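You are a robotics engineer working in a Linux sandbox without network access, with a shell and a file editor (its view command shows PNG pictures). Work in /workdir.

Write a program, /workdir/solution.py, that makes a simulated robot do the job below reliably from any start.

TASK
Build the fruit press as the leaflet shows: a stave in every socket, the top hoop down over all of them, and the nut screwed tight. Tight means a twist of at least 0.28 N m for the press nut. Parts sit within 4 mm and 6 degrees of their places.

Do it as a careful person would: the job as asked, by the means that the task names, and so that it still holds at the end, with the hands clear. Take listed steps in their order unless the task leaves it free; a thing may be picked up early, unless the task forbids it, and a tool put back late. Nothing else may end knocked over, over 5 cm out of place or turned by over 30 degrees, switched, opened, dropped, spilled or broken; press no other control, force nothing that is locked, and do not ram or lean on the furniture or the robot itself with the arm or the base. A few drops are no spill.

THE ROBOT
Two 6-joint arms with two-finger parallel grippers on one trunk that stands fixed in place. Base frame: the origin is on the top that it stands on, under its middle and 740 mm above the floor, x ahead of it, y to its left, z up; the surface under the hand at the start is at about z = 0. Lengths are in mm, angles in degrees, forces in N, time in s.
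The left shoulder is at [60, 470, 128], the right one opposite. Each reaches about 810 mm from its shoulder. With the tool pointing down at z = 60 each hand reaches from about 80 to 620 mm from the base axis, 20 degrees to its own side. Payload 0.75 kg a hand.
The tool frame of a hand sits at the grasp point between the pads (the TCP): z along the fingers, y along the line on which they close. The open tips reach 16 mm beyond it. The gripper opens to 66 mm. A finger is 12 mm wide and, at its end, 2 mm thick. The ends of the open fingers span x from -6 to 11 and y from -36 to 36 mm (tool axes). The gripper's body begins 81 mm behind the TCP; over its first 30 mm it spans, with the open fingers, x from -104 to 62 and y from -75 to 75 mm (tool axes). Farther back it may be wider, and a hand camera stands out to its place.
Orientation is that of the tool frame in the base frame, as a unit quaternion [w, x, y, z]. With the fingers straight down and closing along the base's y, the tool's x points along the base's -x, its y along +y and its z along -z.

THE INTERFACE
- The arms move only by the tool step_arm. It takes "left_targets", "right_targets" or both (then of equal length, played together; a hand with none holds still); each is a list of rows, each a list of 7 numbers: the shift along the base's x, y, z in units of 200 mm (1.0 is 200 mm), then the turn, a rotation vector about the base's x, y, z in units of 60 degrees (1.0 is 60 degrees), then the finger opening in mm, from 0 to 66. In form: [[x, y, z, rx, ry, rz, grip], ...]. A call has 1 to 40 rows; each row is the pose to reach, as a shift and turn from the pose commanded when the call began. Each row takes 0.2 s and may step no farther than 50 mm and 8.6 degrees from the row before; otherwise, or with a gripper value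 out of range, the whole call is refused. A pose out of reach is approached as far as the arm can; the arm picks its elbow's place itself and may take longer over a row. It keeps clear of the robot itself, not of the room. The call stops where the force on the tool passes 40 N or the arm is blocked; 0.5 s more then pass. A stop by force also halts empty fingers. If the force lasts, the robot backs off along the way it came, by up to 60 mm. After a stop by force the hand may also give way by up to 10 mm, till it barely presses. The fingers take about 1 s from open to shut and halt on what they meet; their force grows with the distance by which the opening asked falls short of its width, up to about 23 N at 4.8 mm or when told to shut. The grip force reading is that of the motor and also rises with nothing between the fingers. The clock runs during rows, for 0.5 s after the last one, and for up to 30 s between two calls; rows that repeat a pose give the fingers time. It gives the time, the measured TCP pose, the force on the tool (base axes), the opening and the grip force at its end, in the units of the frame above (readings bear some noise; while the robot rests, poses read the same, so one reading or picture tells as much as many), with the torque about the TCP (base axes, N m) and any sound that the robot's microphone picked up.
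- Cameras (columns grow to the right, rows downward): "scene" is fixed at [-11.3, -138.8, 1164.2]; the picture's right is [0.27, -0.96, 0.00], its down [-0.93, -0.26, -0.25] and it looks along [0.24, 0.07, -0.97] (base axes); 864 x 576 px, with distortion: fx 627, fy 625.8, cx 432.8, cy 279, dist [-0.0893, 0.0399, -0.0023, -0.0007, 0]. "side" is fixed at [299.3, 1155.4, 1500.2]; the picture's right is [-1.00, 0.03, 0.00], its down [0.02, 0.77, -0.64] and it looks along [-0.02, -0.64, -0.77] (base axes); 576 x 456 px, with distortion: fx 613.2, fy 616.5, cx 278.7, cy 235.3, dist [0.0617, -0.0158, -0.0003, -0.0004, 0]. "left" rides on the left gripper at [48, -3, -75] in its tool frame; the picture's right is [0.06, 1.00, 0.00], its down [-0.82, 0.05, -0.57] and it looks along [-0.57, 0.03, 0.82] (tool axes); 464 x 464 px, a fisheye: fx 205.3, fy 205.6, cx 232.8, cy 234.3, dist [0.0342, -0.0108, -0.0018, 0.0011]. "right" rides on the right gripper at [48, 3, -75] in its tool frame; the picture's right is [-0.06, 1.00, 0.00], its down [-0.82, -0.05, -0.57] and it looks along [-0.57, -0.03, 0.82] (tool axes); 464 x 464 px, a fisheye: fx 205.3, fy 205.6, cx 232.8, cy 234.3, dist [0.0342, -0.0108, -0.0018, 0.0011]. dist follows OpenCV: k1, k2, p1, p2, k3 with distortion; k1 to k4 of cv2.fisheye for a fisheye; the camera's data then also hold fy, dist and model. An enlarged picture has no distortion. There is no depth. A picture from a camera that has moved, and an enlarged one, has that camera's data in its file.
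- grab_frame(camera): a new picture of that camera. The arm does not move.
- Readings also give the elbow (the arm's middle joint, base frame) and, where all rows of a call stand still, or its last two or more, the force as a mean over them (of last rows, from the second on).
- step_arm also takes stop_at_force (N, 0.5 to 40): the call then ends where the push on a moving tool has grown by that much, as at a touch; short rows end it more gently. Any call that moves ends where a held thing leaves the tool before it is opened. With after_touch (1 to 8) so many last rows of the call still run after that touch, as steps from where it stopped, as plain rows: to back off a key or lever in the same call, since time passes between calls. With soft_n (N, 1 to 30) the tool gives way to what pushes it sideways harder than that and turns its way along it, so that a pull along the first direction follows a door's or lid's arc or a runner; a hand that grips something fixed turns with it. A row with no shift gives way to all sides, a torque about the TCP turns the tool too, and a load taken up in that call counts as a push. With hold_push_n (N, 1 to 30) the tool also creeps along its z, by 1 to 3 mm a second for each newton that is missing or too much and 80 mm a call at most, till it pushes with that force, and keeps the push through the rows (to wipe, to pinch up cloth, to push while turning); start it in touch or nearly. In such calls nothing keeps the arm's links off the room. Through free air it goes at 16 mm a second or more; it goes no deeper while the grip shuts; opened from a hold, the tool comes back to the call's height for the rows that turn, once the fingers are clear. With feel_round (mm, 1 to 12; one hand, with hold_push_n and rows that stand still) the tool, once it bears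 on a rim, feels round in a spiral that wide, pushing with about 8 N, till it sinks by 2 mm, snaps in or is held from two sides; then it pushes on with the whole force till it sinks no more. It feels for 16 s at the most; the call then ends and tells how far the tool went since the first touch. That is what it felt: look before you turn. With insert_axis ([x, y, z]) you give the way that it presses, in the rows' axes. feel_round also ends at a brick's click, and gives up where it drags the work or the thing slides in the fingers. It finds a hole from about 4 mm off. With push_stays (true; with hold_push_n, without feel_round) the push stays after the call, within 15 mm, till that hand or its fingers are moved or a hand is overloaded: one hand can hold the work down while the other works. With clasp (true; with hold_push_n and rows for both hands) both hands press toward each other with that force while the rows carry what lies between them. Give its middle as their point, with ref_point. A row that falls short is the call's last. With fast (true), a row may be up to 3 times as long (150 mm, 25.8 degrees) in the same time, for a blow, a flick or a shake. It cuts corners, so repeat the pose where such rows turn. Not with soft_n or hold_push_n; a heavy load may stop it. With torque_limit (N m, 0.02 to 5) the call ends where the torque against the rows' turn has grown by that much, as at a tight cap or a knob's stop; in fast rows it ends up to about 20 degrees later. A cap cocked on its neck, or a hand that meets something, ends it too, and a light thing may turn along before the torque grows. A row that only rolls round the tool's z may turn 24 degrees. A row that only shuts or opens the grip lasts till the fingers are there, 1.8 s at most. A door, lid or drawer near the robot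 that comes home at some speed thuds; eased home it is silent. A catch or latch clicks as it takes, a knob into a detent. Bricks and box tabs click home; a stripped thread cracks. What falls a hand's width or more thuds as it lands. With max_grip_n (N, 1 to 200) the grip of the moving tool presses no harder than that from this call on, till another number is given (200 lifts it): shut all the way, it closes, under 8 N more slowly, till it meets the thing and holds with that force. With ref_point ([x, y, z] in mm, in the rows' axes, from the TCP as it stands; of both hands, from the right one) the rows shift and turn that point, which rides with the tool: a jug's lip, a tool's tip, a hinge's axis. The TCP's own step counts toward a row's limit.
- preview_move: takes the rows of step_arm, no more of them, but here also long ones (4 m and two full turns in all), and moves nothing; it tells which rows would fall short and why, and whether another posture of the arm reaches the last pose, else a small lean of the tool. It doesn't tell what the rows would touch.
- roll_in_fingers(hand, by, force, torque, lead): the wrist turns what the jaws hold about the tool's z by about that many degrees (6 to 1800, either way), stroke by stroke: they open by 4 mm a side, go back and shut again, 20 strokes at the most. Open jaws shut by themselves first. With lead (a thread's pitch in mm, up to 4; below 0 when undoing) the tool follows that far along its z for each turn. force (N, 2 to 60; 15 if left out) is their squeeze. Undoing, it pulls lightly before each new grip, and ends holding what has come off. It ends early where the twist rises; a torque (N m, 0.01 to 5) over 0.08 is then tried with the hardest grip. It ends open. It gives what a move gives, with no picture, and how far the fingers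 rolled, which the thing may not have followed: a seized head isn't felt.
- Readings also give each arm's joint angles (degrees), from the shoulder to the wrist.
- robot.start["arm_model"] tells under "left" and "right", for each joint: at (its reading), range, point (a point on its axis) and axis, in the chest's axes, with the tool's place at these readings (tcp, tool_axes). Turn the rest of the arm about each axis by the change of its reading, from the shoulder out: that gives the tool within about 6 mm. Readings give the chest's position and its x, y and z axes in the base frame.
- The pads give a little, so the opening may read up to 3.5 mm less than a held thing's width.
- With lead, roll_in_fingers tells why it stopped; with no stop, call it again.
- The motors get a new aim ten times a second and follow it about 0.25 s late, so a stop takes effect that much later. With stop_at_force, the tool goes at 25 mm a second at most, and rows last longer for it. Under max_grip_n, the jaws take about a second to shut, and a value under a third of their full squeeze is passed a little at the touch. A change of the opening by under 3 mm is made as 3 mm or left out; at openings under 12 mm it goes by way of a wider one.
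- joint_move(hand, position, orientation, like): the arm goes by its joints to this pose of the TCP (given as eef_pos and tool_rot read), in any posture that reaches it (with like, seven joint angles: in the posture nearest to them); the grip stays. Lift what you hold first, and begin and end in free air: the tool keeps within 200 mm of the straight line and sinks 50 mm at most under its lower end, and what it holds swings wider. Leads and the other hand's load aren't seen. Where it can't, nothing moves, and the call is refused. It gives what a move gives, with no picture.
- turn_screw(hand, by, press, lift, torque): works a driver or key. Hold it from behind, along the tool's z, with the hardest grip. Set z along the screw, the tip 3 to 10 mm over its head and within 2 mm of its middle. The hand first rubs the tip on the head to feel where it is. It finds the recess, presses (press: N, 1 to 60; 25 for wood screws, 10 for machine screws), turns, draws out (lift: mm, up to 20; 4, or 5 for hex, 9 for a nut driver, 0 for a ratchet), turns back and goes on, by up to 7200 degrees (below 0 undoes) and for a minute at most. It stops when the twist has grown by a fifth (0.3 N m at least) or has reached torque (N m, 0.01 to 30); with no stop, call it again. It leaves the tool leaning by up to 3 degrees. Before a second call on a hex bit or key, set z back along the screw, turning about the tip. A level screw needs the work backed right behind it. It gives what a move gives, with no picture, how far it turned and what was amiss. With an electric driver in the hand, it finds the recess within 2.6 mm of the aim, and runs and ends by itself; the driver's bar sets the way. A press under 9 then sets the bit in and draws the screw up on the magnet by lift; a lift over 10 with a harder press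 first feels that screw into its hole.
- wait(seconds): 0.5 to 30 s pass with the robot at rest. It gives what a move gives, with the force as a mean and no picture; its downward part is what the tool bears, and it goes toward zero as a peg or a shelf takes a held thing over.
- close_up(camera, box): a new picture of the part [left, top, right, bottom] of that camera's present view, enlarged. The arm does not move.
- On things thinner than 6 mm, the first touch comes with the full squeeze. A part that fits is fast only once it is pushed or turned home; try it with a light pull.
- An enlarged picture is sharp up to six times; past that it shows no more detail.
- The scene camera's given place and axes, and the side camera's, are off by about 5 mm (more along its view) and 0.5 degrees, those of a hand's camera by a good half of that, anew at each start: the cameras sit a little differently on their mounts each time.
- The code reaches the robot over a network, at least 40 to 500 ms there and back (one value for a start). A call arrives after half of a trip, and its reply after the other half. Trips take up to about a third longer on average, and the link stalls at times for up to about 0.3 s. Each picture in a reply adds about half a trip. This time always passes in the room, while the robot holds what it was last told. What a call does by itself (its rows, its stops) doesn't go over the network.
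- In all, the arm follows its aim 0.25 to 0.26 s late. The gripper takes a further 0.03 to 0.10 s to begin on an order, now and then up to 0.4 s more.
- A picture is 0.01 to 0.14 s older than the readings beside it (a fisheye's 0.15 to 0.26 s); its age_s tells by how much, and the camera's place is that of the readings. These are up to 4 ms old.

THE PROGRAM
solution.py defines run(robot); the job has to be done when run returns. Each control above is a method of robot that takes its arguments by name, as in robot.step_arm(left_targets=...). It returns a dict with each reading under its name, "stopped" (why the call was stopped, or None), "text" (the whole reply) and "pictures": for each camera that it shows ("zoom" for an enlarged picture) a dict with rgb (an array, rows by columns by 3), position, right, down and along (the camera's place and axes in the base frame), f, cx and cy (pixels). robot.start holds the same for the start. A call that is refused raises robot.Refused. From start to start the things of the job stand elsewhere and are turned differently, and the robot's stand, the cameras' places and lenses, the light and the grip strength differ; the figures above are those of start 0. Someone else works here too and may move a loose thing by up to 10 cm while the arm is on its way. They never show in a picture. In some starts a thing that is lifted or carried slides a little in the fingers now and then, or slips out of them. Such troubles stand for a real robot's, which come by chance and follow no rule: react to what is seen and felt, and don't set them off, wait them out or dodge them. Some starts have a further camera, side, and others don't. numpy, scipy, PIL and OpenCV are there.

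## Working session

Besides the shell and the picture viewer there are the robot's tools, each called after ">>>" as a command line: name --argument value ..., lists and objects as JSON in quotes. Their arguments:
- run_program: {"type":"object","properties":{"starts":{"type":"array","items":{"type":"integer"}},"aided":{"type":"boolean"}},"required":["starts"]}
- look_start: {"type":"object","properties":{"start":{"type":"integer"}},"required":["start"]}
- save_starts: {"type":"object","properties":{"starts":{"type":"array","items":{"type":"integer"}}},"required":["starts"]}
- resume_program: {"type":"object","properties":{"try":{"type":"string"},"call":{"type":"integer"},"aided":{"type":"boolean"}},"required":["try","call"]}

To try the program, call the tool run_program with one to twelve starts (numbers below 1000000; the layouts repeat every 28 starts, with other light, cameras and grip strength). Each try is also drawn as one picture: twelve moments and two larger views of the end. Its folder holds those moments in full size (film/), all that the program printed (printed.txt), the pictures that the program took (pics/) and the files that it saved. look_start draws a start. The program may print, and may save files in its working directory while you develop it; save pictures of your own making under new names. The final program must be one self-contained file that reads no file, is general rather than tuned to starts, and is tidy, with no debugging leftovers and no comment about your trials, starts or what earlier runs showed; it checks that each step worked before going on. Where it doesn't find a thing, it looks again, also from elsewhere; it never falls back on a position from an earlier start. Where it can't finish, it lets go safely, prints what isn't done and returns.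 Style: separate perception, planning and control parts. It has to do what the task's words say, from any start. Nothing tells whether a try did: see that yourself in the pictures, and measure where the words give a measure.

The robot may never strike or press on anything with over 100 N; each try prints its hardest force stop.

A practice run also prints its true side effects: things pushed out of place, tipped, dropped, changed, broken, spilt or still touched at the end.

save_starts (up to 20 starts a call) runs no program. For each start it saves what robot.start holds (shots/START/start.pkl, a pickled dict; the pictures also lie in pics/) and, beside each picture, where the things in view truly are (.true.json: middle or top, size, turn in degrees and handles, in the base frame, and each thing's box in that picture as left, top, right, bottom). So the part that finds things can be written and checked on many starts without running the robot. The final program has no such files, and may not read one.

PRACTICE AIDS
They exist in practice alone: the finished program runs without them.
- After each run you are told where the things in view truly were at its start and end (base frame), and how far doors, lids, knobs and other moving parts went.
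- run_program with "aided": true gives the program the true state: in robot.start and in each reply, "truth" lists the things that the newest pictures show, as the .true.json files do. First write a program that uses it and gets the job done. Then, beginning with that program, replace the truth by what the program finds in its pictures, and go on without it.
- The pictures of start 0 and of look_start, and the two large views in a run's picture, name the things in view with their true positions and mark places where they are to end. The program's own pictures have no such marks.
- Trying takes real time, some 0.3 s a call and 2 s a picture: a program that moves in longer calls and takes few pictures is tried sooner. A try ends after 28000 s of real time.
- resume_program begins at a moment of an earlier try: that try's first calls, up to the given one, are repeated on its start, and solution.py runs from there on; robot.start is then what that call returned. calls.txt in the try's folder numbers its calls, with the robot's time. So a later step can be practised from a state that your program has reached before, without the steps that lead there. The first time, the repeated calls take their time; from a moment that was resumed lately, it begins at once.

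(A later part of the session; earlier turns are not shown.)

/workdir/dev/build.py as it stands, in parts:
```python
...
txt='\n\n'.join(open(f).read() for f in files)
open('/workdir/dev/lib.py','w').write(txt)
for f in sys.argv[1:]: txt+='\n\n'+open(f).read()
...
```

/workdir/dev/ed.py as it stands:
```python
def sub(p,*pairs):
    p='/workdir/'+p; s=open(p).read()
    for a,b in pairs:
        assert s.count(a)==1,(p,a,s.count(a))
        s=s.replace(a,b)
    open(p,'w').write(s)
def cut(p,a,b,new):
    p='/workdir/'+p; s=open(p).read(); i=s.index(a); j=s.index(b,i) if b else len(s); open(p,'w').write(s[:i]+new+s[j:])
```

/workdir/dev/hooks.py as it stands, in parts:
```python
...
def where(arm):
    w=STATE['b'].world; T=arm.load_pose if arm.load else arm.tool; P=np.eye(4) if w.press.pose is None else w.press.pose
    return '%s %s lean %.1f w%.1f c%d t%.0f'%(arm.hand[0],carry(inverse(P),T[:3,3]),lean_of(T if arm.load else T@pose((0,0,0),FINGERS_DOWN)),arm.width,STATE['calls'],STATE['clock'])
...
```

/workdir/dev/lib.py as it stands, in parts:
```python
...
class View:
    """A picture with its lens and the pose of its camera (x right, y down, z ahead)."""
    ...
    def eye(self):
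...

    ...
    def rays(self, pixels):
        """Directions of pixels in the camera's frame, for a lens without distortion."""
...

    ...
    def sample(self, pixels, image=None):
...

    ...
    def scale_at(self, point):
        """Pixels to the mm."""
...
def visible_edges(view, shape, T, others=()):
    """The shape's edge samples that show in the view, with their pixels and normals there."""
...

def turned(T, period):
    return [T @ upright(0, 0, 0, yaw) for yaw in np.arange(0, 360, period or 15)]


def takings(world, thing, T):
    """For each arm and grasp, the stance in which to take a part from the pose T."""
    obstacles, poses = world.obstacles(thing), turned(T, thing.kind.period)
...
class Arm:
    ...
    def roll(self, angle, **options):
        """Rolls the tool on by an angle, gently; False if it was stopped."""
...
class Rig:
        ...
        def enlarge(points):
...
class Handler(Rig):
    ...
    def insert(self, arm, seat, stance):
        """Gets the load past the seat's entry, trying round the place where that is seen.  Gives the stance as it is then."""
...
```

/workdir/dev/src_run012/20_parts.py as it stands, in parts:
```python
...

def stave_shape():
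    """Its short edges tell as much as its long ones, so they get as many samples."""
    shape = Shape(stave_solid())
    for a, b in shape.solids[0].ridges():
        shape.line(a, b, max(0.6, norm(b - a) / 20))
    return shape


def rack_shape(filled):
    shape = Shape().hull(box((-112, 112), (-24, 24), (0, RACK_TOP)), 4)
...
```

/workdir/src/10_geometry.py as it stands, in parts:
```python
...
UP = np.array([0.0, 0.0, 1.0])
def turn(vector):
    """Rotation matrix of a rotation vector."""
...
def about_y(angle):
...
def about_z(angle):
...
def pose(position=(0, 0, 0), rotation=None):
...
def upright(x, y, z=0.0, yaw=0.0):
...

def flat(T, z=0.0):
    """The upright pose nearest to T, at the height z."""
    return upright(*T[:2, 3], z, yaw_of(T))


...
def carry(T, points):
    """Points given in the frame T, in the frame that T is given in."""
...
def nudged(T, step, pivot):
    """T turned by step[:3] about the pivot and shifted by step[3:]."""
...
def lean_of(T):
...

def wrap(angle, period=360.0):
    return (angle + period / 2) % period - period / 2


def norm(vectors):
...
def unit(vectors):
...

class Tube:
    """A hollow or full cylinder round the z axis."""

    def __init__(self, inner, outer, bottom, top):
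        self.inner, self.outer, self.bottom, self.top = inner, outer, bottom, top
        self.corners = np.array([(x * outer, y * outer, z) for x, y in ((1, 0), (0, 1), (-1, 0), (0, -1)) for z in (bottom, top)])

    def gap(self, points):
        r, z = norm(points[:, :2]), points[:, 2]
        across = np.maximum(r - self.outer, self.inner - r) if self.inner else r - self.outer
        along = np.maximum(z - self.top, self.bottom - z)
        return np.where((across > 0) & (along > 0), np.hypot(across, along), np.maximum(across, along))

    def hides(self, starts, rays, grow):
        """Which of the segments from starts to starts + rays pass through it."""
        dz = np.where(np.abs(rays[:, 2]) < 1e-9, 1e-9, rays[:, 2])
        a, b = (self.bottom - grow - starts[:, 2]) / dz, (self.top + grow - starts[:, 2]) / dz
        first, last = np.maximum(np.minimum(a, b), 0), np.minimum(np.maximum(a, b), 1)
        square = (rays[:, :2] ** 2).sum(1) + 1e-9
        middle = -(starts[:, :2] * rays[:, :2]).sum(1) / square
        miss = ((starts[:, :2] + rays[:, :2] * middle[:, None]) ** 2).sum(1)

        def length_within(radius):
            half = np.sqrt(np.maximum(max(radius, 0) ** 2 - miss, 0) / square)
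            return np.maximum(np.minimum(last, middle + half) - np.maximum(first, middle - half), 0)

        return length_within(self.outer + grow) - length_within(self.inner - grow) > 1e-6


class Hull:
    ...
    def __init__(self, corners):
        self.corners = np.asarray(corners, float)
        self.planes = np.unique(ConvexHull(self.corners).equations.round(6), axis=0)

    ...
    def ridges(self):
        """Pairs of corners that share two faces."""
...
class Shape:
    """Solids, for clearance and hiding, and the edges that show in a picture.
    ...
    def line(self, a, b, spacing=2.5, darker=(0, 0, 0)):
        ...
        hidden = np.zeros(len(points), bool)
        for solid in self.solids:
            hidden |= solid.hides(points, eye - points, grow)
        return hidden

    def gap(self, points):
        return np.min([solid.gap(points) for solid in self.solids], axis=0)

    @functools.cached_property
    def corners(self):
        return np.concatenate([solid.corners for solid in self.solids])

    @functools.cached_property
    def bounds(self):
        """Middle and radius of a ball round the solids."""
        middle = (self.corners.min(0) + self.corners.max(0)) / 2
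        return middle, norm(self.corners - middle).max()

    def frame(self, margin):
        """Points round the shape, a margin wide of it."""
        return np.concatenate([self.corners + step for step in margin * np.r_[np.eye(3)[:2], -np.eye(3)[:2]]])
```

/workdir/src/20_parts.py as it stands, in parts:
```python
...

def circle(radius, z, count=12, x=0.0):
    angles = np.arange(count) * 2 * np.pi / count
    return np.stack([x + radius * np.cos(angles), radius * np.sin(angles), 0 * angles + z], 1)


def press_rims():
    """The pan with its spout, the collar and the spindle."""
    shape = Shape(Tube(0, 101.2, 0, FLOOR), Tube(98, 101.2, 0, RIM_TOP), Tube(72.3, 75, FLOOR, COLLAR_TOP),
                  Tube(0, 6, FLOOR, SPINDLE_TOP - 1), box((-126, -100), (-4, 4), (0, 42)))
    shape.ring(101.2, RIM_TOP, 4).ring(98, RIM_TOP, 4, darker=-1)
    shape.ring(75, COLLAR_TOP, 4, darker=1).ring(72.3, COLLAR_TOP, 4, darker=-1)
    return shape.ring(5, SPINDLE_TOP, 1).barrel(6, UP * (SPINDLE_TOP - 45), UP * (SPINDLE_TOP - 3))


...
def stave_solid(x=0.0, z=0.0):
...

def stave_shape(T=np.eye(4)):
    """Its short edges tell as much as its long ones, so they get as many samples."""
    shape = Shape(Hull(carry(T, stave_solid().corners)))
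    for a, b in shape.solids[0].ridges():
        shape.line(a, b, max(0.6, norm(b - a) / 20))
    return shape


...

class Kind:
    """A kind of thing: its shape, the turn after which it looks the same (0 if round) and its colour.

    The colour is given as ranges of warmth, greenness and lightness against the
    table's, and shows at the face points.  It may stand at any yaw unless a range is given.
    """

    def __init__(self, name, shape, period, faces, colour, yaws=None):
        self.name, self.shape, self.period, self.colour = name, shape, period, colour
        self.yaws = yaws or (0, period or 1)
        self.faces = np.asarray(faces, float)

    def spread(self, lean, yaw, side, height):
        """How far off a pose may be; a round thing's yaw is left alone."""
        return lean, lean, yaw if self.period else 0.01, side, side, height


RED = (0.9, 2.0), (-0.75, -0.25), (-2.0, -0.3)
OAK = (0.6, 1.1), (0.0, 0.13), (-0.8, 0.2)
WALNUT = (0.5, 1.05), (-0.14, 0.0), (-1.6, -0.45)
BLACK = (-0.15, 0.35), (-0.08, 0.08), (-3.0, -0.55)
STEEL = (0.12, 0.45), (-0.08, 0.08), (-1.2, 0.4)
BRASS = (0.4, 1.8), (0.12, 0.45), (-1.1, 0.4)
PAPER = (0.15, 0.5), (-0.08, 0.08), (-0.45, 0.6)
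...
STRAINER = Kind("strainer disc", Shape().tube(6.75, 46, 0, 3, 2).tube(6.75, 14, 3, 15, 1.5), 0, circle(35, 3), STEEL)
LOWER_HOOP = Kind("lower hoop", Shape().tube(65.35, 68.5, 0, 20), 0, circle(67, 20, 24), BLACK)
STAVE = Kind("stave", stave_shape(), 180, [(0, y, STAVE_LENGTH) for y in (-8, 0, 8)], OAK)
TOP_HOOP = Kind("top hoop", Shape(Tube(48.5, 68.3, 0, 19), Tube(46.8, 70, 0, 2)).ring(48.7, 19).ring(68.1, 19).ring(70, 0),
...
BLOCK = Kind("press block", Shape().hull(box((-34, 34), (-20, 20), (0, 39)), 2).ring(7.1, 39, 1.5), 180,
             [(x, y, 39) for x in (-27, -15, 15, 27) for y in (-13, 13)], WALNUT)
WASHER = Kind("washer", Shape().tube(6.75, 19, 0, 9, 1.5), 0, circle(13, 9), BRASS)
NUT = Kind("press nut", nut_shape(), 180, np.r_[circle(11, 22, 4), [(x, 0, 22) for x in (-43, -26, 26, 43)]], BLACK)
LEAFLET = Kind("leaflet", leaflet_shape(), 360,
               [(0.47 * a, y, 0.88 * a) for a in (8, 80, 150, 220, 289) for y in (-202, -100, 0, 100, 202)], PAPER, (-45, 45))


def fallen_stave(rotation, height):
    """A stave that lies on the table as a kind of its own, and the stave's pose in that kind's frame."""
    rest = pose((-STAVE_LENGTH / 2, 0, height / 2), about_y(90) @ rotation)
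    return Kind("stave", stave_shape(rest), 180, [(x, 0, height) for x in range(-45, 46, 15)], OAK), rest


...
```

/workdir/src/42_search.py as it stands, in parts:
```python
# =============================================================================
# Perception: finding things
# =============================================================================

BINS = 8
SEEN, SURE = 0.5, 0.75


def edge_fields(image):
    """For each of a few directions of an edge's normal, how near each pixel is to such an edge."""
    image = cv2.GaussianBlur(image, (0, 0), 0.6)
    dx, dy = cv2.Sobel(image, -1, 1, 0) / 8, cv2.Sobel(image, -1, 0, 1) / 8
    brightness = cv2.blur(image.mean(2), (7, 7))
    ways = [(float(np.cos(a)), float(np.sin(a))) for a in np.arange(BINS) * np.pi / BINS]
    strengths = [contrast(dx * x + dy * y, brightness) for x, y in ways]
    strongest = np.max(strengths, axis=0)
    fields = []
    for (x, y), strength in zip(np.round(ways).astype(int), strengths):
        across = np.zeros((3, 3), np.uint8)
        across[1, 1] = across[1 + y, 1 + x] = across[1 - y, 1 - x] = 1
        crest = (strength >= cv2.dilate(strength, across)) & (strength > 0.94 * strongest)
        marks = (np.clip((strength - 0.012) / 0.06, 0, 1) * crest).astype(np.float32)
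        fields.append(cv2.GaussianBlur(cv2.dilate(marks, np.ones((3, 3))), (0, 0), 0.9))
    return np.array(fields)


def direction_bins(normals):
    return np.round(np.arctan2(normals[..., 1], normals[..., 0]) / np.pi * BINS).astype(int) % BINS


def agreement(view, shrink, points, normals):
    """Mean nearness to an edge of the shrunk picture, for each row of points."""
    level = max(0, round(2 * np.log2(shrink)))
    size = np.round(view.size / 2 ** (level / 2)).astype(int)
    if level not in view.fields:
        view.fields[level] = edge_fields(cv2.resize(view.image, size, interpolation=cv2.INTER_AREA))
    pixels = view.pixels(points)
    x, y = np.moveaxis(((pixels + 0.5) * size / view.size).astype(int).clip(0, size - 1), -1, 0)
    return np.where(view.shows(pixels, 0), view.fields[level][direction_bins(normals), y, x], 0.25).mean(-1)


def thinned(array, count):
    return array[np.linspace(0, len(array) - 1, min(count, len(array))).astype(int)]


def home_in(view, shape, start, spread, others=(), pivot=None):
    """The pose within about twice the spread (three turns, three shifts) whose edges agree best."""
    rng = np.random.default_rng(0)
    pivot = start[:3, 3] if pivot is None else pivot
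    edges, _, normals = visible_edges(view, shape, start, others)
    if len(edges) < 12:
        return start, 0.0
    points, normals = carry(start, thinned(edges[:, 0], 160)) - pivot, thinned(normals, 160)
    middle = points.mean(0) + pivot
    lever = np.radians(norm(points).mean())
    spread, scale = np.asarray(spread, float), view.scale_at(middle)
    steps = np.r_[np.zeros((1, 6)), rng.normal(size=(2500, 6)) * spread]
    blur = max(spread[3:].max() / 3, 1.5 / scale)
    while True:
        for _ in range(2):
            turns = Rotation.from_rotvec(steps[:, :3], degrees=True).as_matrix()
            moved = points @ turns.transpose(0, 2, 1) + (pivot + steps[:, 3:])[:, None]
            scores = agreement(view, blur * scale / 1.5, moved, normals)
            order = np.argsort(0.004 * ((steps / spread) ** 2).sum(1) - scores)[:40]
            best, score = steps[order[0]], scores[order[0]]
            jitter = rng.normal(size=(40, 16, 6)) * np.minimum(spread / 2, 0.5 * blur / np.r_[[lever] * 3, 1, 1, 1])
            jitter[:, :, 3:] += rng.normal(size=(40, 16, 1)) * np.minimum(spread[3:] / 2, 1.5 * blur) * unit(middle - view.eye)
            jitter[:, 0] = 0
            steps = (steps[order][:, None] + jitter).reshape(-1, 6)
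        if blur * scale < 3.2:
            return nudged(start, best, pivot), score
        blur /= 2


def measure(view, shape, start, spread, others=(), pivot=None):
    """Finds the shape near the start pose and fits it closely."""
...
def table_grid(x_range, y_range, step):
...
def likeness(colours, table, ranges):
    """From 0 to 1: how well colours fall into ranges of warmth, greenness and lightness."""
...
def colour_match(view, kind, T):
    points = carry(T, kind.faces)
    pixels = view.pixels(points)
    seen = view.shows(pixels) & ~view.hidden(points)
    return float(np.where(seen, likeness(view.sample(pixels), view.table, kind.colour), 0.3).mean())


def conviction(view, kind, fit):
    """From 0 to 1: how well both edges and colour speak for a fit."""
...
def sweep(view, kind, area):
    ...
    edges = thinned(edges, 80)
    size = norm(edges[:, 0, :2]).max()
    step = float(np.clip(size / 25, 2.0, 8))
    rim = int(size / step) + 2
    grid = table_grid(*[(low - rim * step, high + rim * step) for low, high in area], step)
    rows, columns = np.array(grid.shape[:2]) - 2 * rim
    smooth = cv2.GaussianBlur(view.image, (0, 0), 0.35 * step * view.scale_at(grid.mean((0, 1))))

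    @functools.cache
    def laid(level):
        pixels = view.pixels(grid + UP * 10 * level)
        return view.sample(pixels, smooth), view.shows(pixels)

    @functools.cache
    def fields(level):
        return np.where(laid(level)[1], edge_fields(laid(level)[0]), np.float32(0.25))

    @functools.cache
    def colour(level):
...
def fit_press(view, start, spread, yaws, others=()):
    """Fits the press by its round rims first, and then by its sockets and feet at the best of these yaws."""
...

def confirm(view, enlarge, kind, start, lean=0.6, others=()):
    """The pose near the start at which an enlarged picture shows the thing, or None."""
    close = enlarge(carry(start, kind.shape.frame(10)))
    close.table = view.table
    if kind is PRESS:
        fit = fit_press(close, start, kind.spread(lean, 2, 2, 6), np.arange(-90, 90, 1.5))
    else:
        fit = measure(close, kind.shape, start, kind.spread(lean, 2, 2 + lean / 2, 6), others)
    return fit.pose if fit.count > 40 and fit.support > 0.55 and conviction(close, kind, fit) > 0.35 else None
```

View /workdir/v/a.png

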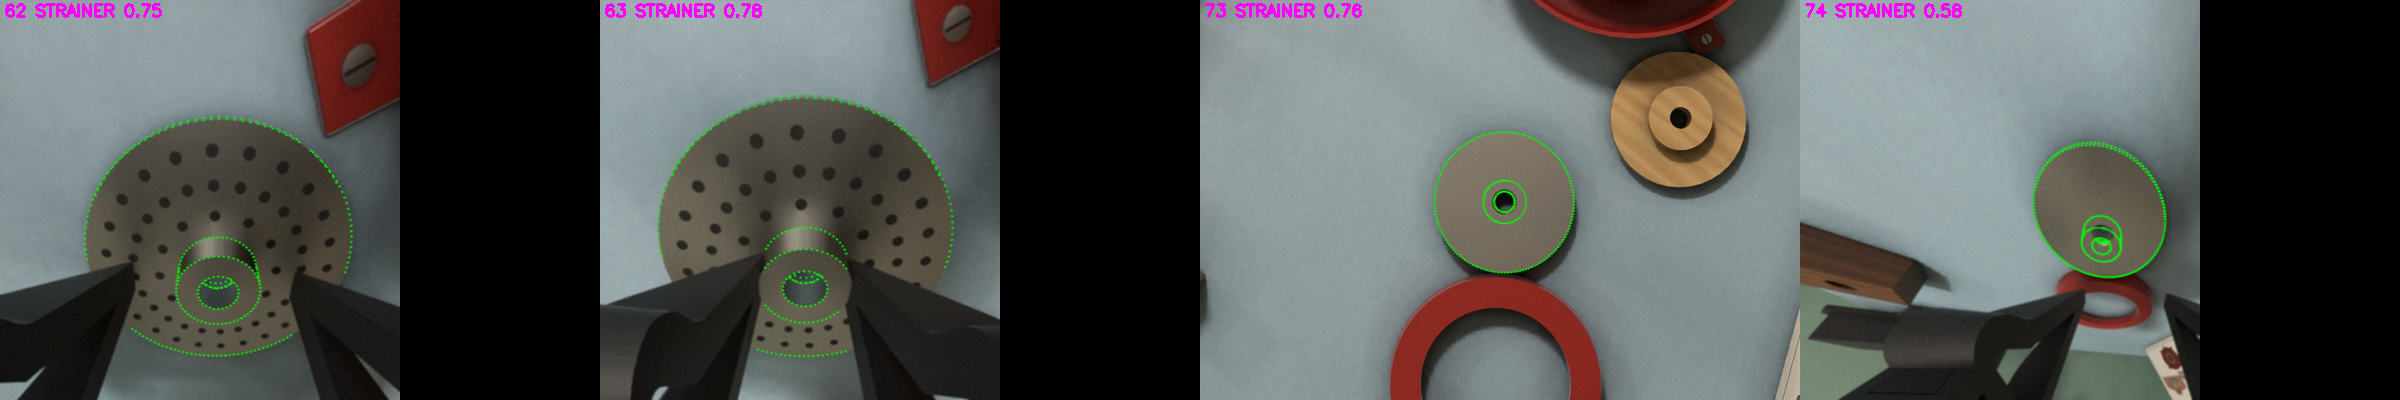

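```bash
cd /workdir && mkdir -p dev/src_run016 && cp src/* dev/src_run016/ && cat > /tmp/e3.py <<'EOF'
import sys; sys.path.insert(0,'/workdir/dev')
from ed import *
sub('src/10_geometry.py',
('''def wrap(angle''','''def is_upright(T):
    return lean_of(T) < 8


def wrap(angle'''),
('''class Tube:''','''def circle(radius, z, count=12, x=0.0):
    angles = np.arange(count) * 2 * np.pi / count
    return np.stack([x + radius * np.cos(angles), radius * np.sin(angles), 0 * angles + z], 1)


def thinned(array, count):
    return array[np.linspace(0, len(array) - 1, min(count, len(array))).astype(int)]


class Tube:'''),
('''        self.corners = np.array([(x * outer, y * outer, z) for x, y in ((1, 0), (0, 1), (-1, 0), (0, -1)) for z in (bottom, top)])
''','''        self.corners = np.r_[circle(outer, bottom, 4), circle(outer, top, 4)]
        self.core = circle((inner + outer) / 2, (bottom + top) / 2, 8)
'''),
('''        self.planes = np.unique(''','''        self.core = thinned(self.corners + np.resize([0.3, 0.7], (len(self.corners), 1)) * (self.corners.mean(0) - self.corners), 8)
        self.planes = np.unique('''),
('''    @functools.cached_property
    def bounds(self):''','''    @functools.cached_property
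    def core(self):
        """Some points well inside the solids."""
        return np.concatenate([solid.core for solid in self.solids])

    @functools.cached_property
    def bounds(self):'''))
cut('src/20_parts.py','def circle(','def press_rims','')
cut('src/20_parts.py','def stave_shape(','@functools.cache\ndef rack_shape','''def stave_shape():
    """Its short edges tell as much as its long ones, so they get as many samples."""
    shape = Shape(stave_solid())
    for a, b in shape.solids[0].ridges():
        shape.line(a, b, max(0.6, norm(b - a) / 20))
    return shape


''')
cut('src/20_parts.py','class Kind:','RED = ','''class Kind:
    """A kind of thing: its shape, the turn after which it looks the same (0 if round) and its colour.

    The colour is given as ranges of warmth, greenness and lightness against the
    table's, and shows at the face points.  It may stand at any yaw unless a range is given.
    """

    def __init__(self, name, shape, period, faces, colour, reversible=False, yaws=None):
        self.name, self.shape, self.period, self.colour = name, shape, period, colour
        self.faces = np.asarray(faces, float)
        self.flips = [np.eye(4), pose(2 * shape.bounds[0], about_y(180))][:1 + reversible]
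        self.yaws = yaws or (0, period or 1)

    def alike(self, T):
        """The poses in which it takes the same room as at T."""
        return [U @ flip for U in turned(T, self.period) for flip in self.flips]

    def spread(self, T, lean, yaw, side, height):
        """How far off a pose may be; the yaw of a round thing that lies level is left alone."""
        return lean, lean, yaw if self.period or abs(T[2, 2]) < 0.99 else 0.01, side, side, height


''')
cut('src/20_parts.py','\n\ndef fallen_stave','STOCK = ','')
sub('src/20_parts.py',
("circle(67, 20, 24), BLACK)","circle(67, 20, 24), BLACK, True)"),
("for y in (-8, 0, 8)], OAK)","for y in (-8, 0, 8)], OAK, True)"),
("for y in (-13, 13)], WALNUT)","for y in (-13, 13)], WALNUT, True)"),
("circle(13, 9), BRASS)","circle(13, 9), BRASS, True)"),
("PAPER, (-45, 45))","PAPER, yaws=(-45, 45))"))
sub('src/10_geometry.py',('''def flat(T''','''def turned(T, period):
    """T after each turn by the period about its own z; a period of 0 stands for any turn."""
    return [T @ upright(0, 0, 0, yaw) for yaw in np.arange(0, 360, period or 15)]


def flat(T'''))
cut('src/42_search.py','def thinned(','def home_in','')
sub('src/42_search.py',
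("    points = carry(T, kind.faces)\n","    points = carry(T, kind.faces if is_upright(T) else kind.shape.core)\n"),
("fit_press(close, start, kind.spread(lean, 2, 2, 6),","fit_press(close, start, kind.spread(start, 0.6, 2, 2, 6),"),
("kind.spread(lean, 2, 2 + lean / 2, 6)","kind.spread(start, 0.6, 2, 2.3, 6)"),
("def confirm(view, enlarge, kind, start, lean=0.6, others=()):","def confirm(view, enlarge, kind, start, others=()):"))
open('/workdir/src/44_rummage.py','w').write('''# =============================================================================
# Perception: finding a thing that has fallen
# =============================================================================

RUMMAGE_REACH, RUMMAGE_CELL = 175.0, 2.5


def laid_flat(view, centre):
    """The table round the centre, as a camera in the view's place would show it looking straight down."""
    x, y, height = view.eye
    grid = table_grid(*[(value - RUMMAGE_REACH, value + RUMMAGE_REACH) for value in centre[:2]], RUMMAGE_CELL)[::-1]
    smooth = cv2.GaussianBlur(view.image, (0, 0), 0.35 * RUMMAGE_CELL * view.scale_at(centre))
    return View(dict(rgb=view.sample(view.pixels(grid), smooth), position=view.eye, right=(1, 0, 0), down=(0, -1, 0), along=-UP,
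                     f=height / RUMMAGE_CELL, cx=(x - grid[0, 0, 0]) / RUMMAGE_CELL, cy=(grid[0, 0, 1] - y) / RUMMAGE_CELL))


def strange_edges(view, known):
    """The edge fields of a picture, with the edges of the known (shape, pose) pairs struck out."""
    struck = np.zeros((BINS, *view.size[::-1]), np.uint8)
    for pair in known:
        _, pixels, normals = visible_edges(view, *pair, [other for other in known if other is not pair])
        x, y = pixels.round().astype(int).T
        struck[direction_bins(normals), y, x] = 1
    struck = np.array([cv2.dilate(layer, np.ones((3, 3))) for layer in struck | np.roll(struck, 1, 0) | np.roll(struck, -1, 0)])
    return np.minimum(edge_fields(view.image), np.where(struck, np.float32(0.3), np.float32(1)))


def attitudes(kind, count):
    """Random rotations of a thing, each with a height for its lowest point.  Many are nearly level, as things come to rest."""
    rng = np.random.default_rng(0)
    rests = [np.eye(3), about_y(180)] + ([about_y(90), about_y(90) @ about_z(90)] if kind.period else [])
    for i in range(count):
        if i % 3:
            yield Rotation.random(random_state=rng).as_matrix(), rng.choice([0, 0, 25, 50, 90, 140])
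        else:
            yield about_z(rng.uniform(0, 360)) @ turn(rng.normal(size=3) * 5) @ rests[i // 3 % len(rests)], rng.choice([0, 0, 40, 145])


def rummage(view, table, kind, centre, known):
    """Likely poses of a thing that lies near the centre, any way up and on anything, the likeliest first.

    Its outline in each of many attitudes is shifted over the picture.
    """
    plan, rim = laid_flat(view, centre), int(1.4 * kind.shape.bounds[1] / RUMMAGE_CELL) + 4
    layers = np.r_[strange_edges(plan, known), [likeness(plan.image, table, kind.colour)]].astype(np.float32)
    layers = np.pad(layers, ((0, 0), (rim, rim), (rim, rim)), constant_values=0.15)
    middle, (columns, rows) = kind.shape.bounds[0], plan.size

    def gathered(cells):
        return sum(layers[layer, rim + y:rim + y + rows, rim + x:rim + x + columns] for x, y, layer in cells) / len(cells)

    found = []
    for R, floor in attitudes(kind, 4500 if kind.period else 1800):
        height = floor - ((kind.shape.corners - middle) @ R[2]).min()
        point = plan.eye + (centre - plan.eye) * (1 - height / plan.eye[2])
        T, origin = pose(point - R @ middle, R), plan.pixels(point)
        _, pixels, normals = visible_edges(plan, kind.shape, T)
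        outline = np.unique(np.c_[(pixels - origin).round(), direction_bins(normals)].astype(int), axis=0)
        inside = np.c_[(plan.pixels(carry(T, kind.shape.core)) - origin).round(), np.full(len(kind.shape.core), BINS)].astype(int)
        scores = gathered(thinned(outline, 48)) * np.sqrt(gathered(thinned(inside, 12))) * len(outline) ** 0.15
        _, score, _, cell = cv2.minMaxLoc(scores)
        ray = plan.camera[:3, :3] @ plan.rays(cell)
        swivel = np.degrees(np.cross(unit(point - plan.eye), ray))
        found.append((score, nudged(T, np.r_[swivel, plan.eye + ray * (height - plan.eye[2]) / ray[2] - point], point)))
    return [T for _, T in sorted(found, key=lambda entry: -entry[0])]


def is_like(kind, A, B):
    """Whether two poses of a thing are about the same attitude."""
    x, _, z = np.diag(A[:3, :3].T @ B[:3, :3])
    return (abs(z) if len(kind.flips) > 1 else z) > 0.97 and (abs(x) > 0.93 or not kind.period)


def suspects(view, enlarge, kind, centre, known, starts):
    """Poses at which a thing may lie near the centre or at one of the starts, as one list for each place; the best first."""
    centre, middle = centre * (1, 1, 0), kind.shape.bounds[0]
    places = []
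    for T in starts + rummage(enlarge(centre + circle(1.2 * RUMMAGE_REACH, 0)), view.table, kind, centre, known)[:300]:
        ray = unit(carry(T, middle) - view.eye)
        poses = next((poses for way, poses in places if norm(way - ray) < 0.02), None)
        if poses is None:
            places.append((ray, [T]))
        elif len(poses) < 12 and not any(is_like(kind, T, U) for U in poses):
            poses.append(T)
    findings = []
    for _, poses in places[:len(starts) + 4]:
        close = enlarge(carry(poses[0], kind.shape.frame(20)))
        close.table = view.table
        fits = [measure(close, kind.shape, T, (4, 4, 4, 3, 3, 10), known, carry(T, middle)) for T in poses]
        scores = [conviction(close, kind, fit) * min(1, fit.count / 120) for fit in fits]
        if max(scores) > 0.3:
            findings.append((max(scores), [fits[i].pose for i in np.argsort(scores)[::-1][:5] if scores[i] > max(scores) - 0.25]))
    return [poses for _, poses in sorted(findings, key=lambda finding: -finding[0])]
''')
EOF
python3 /tmp/e3.py && python3 dev/build.py && tail -30 src/20_parts.py | cut -c1-100
```

```text
        """How far off a pose may be; the yaw of a round thing that lies level is left alone."""
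        return lean, lean, yaw if self.period or abs(T[2, 2]) < 0.99 else 0.01, side, side, height


RED = (0.9, 2.0), (-0.75, -0.25), (-2.0, -0.3)
OAK = (0.6, 1.1), (0.0, 0.13), (-0.8, 0.2)
WALNUT = (0.5, 1.05), (-0.14, 0.0), (-1.6, -0.45)
BLACK = (-0.15, 0.35), (-0.08, 0.08), (-3.0, -0.55)
STEEL = (0.12, 0.45), (-0.08, 0.08), (-1.2, 0.4)
BRASS = (0.4, 1.8), (0.12, 0.45), (-1.1, 0.4)
PAPER = (0.15, 0.5), (-0.08, 0.08), (-0.45, 0.6)

RIMS = press_rims()
PRESS = Kind("press", press_shape(), 36, np.r_[circle(87, FLOOR), circle(68, SOCKET_TOP)], RED)
FEET = Kind("press", PRESS.shape, 90, np.r_[circle(119, 4, 4), circle(106, 4, 4)] @ about_z(45).T, R
RACK = Kind("rack", rack_shape(RACK_SLOTS), 180, [(x, y, 116) for x in RACK_SLOTS for y in (-6, 6)],
EMPTY_RACK = Kind("rack", rack_shape(()), 180, [(x, y, RACK_TOP) for x in (-70, 25, 70) for y in (-1
STRAINER = Kind("strainer disc", Shape().tube(6.75, 46, 0, 3, 2).tube(6.75, 14, 3, 15, 1.5), 0, circ
LOWER_HOOP = Kind("lower hoop", Shape().tube(65.35, 68.5, 0, 20), 0, circle(67, 20, 24), BLACK, True
STAVE = Kind("stave", stave_shape(), 180, [(0, y, STAVE_LENGTH) for y in (-8, 0, 8)], OAK, True)
TOP_HOOP = Kind("top hoop", Shape(Tube(48.5, 68.3, 0, 19), Tube(46.8, 70, 0, 2)).ring(48.7, 19).ring
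                0, circle(58, 19), RED)
PLATE = Kind("press plate", Shape().tube(7.1, 45, 0, 12, 2).tube(7.1, 21, 12, 25, 1.5), 0, circle(35
BLOCK = Kind("press block", Shape().hull(box((-34, 34), (-20, 20), (0, 39)), 2).ring(7.1, 39, 1.5), 
             [(x, y, 39) for x in (-27, -15, 15, 27) for y in (-13, 13)], WALNUT, True)
WASHER = Kind("washer", Shape().tube(6.75, 19, 0, 9, 1.5), 0, circle(13, 9), BRASS, True)
NUT = Kind("press nut", nut_shape(), 180, np.r_[circle(11, 22, 4), [(x, 0, 22) for x in (-43, -26, 2
LEAFLET = Kind("leaflet", leaflet_shape(), 360,
               [(0.47 * a, y, 0.88 * a) for a in (8, 80, 150, 220, 289) for y in (-202, -100, 0, 100
STOCK = (PRESS, RACK, RACK, LEAFLET, TOP_HOOP, LOWER_HOOP, PLATE, STRAINER, BLOCK, BLOCK, NUT, WASHE
```

```bash
cd /workdir; ls; wc -l src/*; ls dev
```

```text
dev
pics
runs
shots
solution.py
src
start0
v
    22 src/00_head.py
   265 src/10_geometry.py
   156 src/20_parts.py
   136 src/30_kinematics.py
   160 src/40_camera.py
   205 src/42_search.py
    93 src/44_rummage.py
   147 src/50_planning.py
   342 src/52_moves.py
   176 src/60_control.py
   173 src/65_rig.py
   293 src/70_job.py
  2168 total
P0.pkl
V0.pkl
bases.py
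build.py
colstat.py
dv.py
e_nut.py
e_survey.py
e_x.py
ed.py
err.pkl
err.py
err2.py
fit1.py
fit2.py
fit3.py
fit4.py
fit5.py
fit6.py
fit7.py
fitgeo.py
geo.py
geo2.py
grip_rect.py
helpers.py
hooks.py
lib.py
plot.py
reach.py
servo_fit.py
sheet.py
src_run012
src_run016
sum.sh
t1.py
t10.py
t2.py
t3.py
t4.py
t5.py
t6.py
t7.py
t8.py
t9.py
tcal.py
tdiag.py
tfind.py
tplan.py
tsurvey.py
vis0.py
x0.py
x1.py
```

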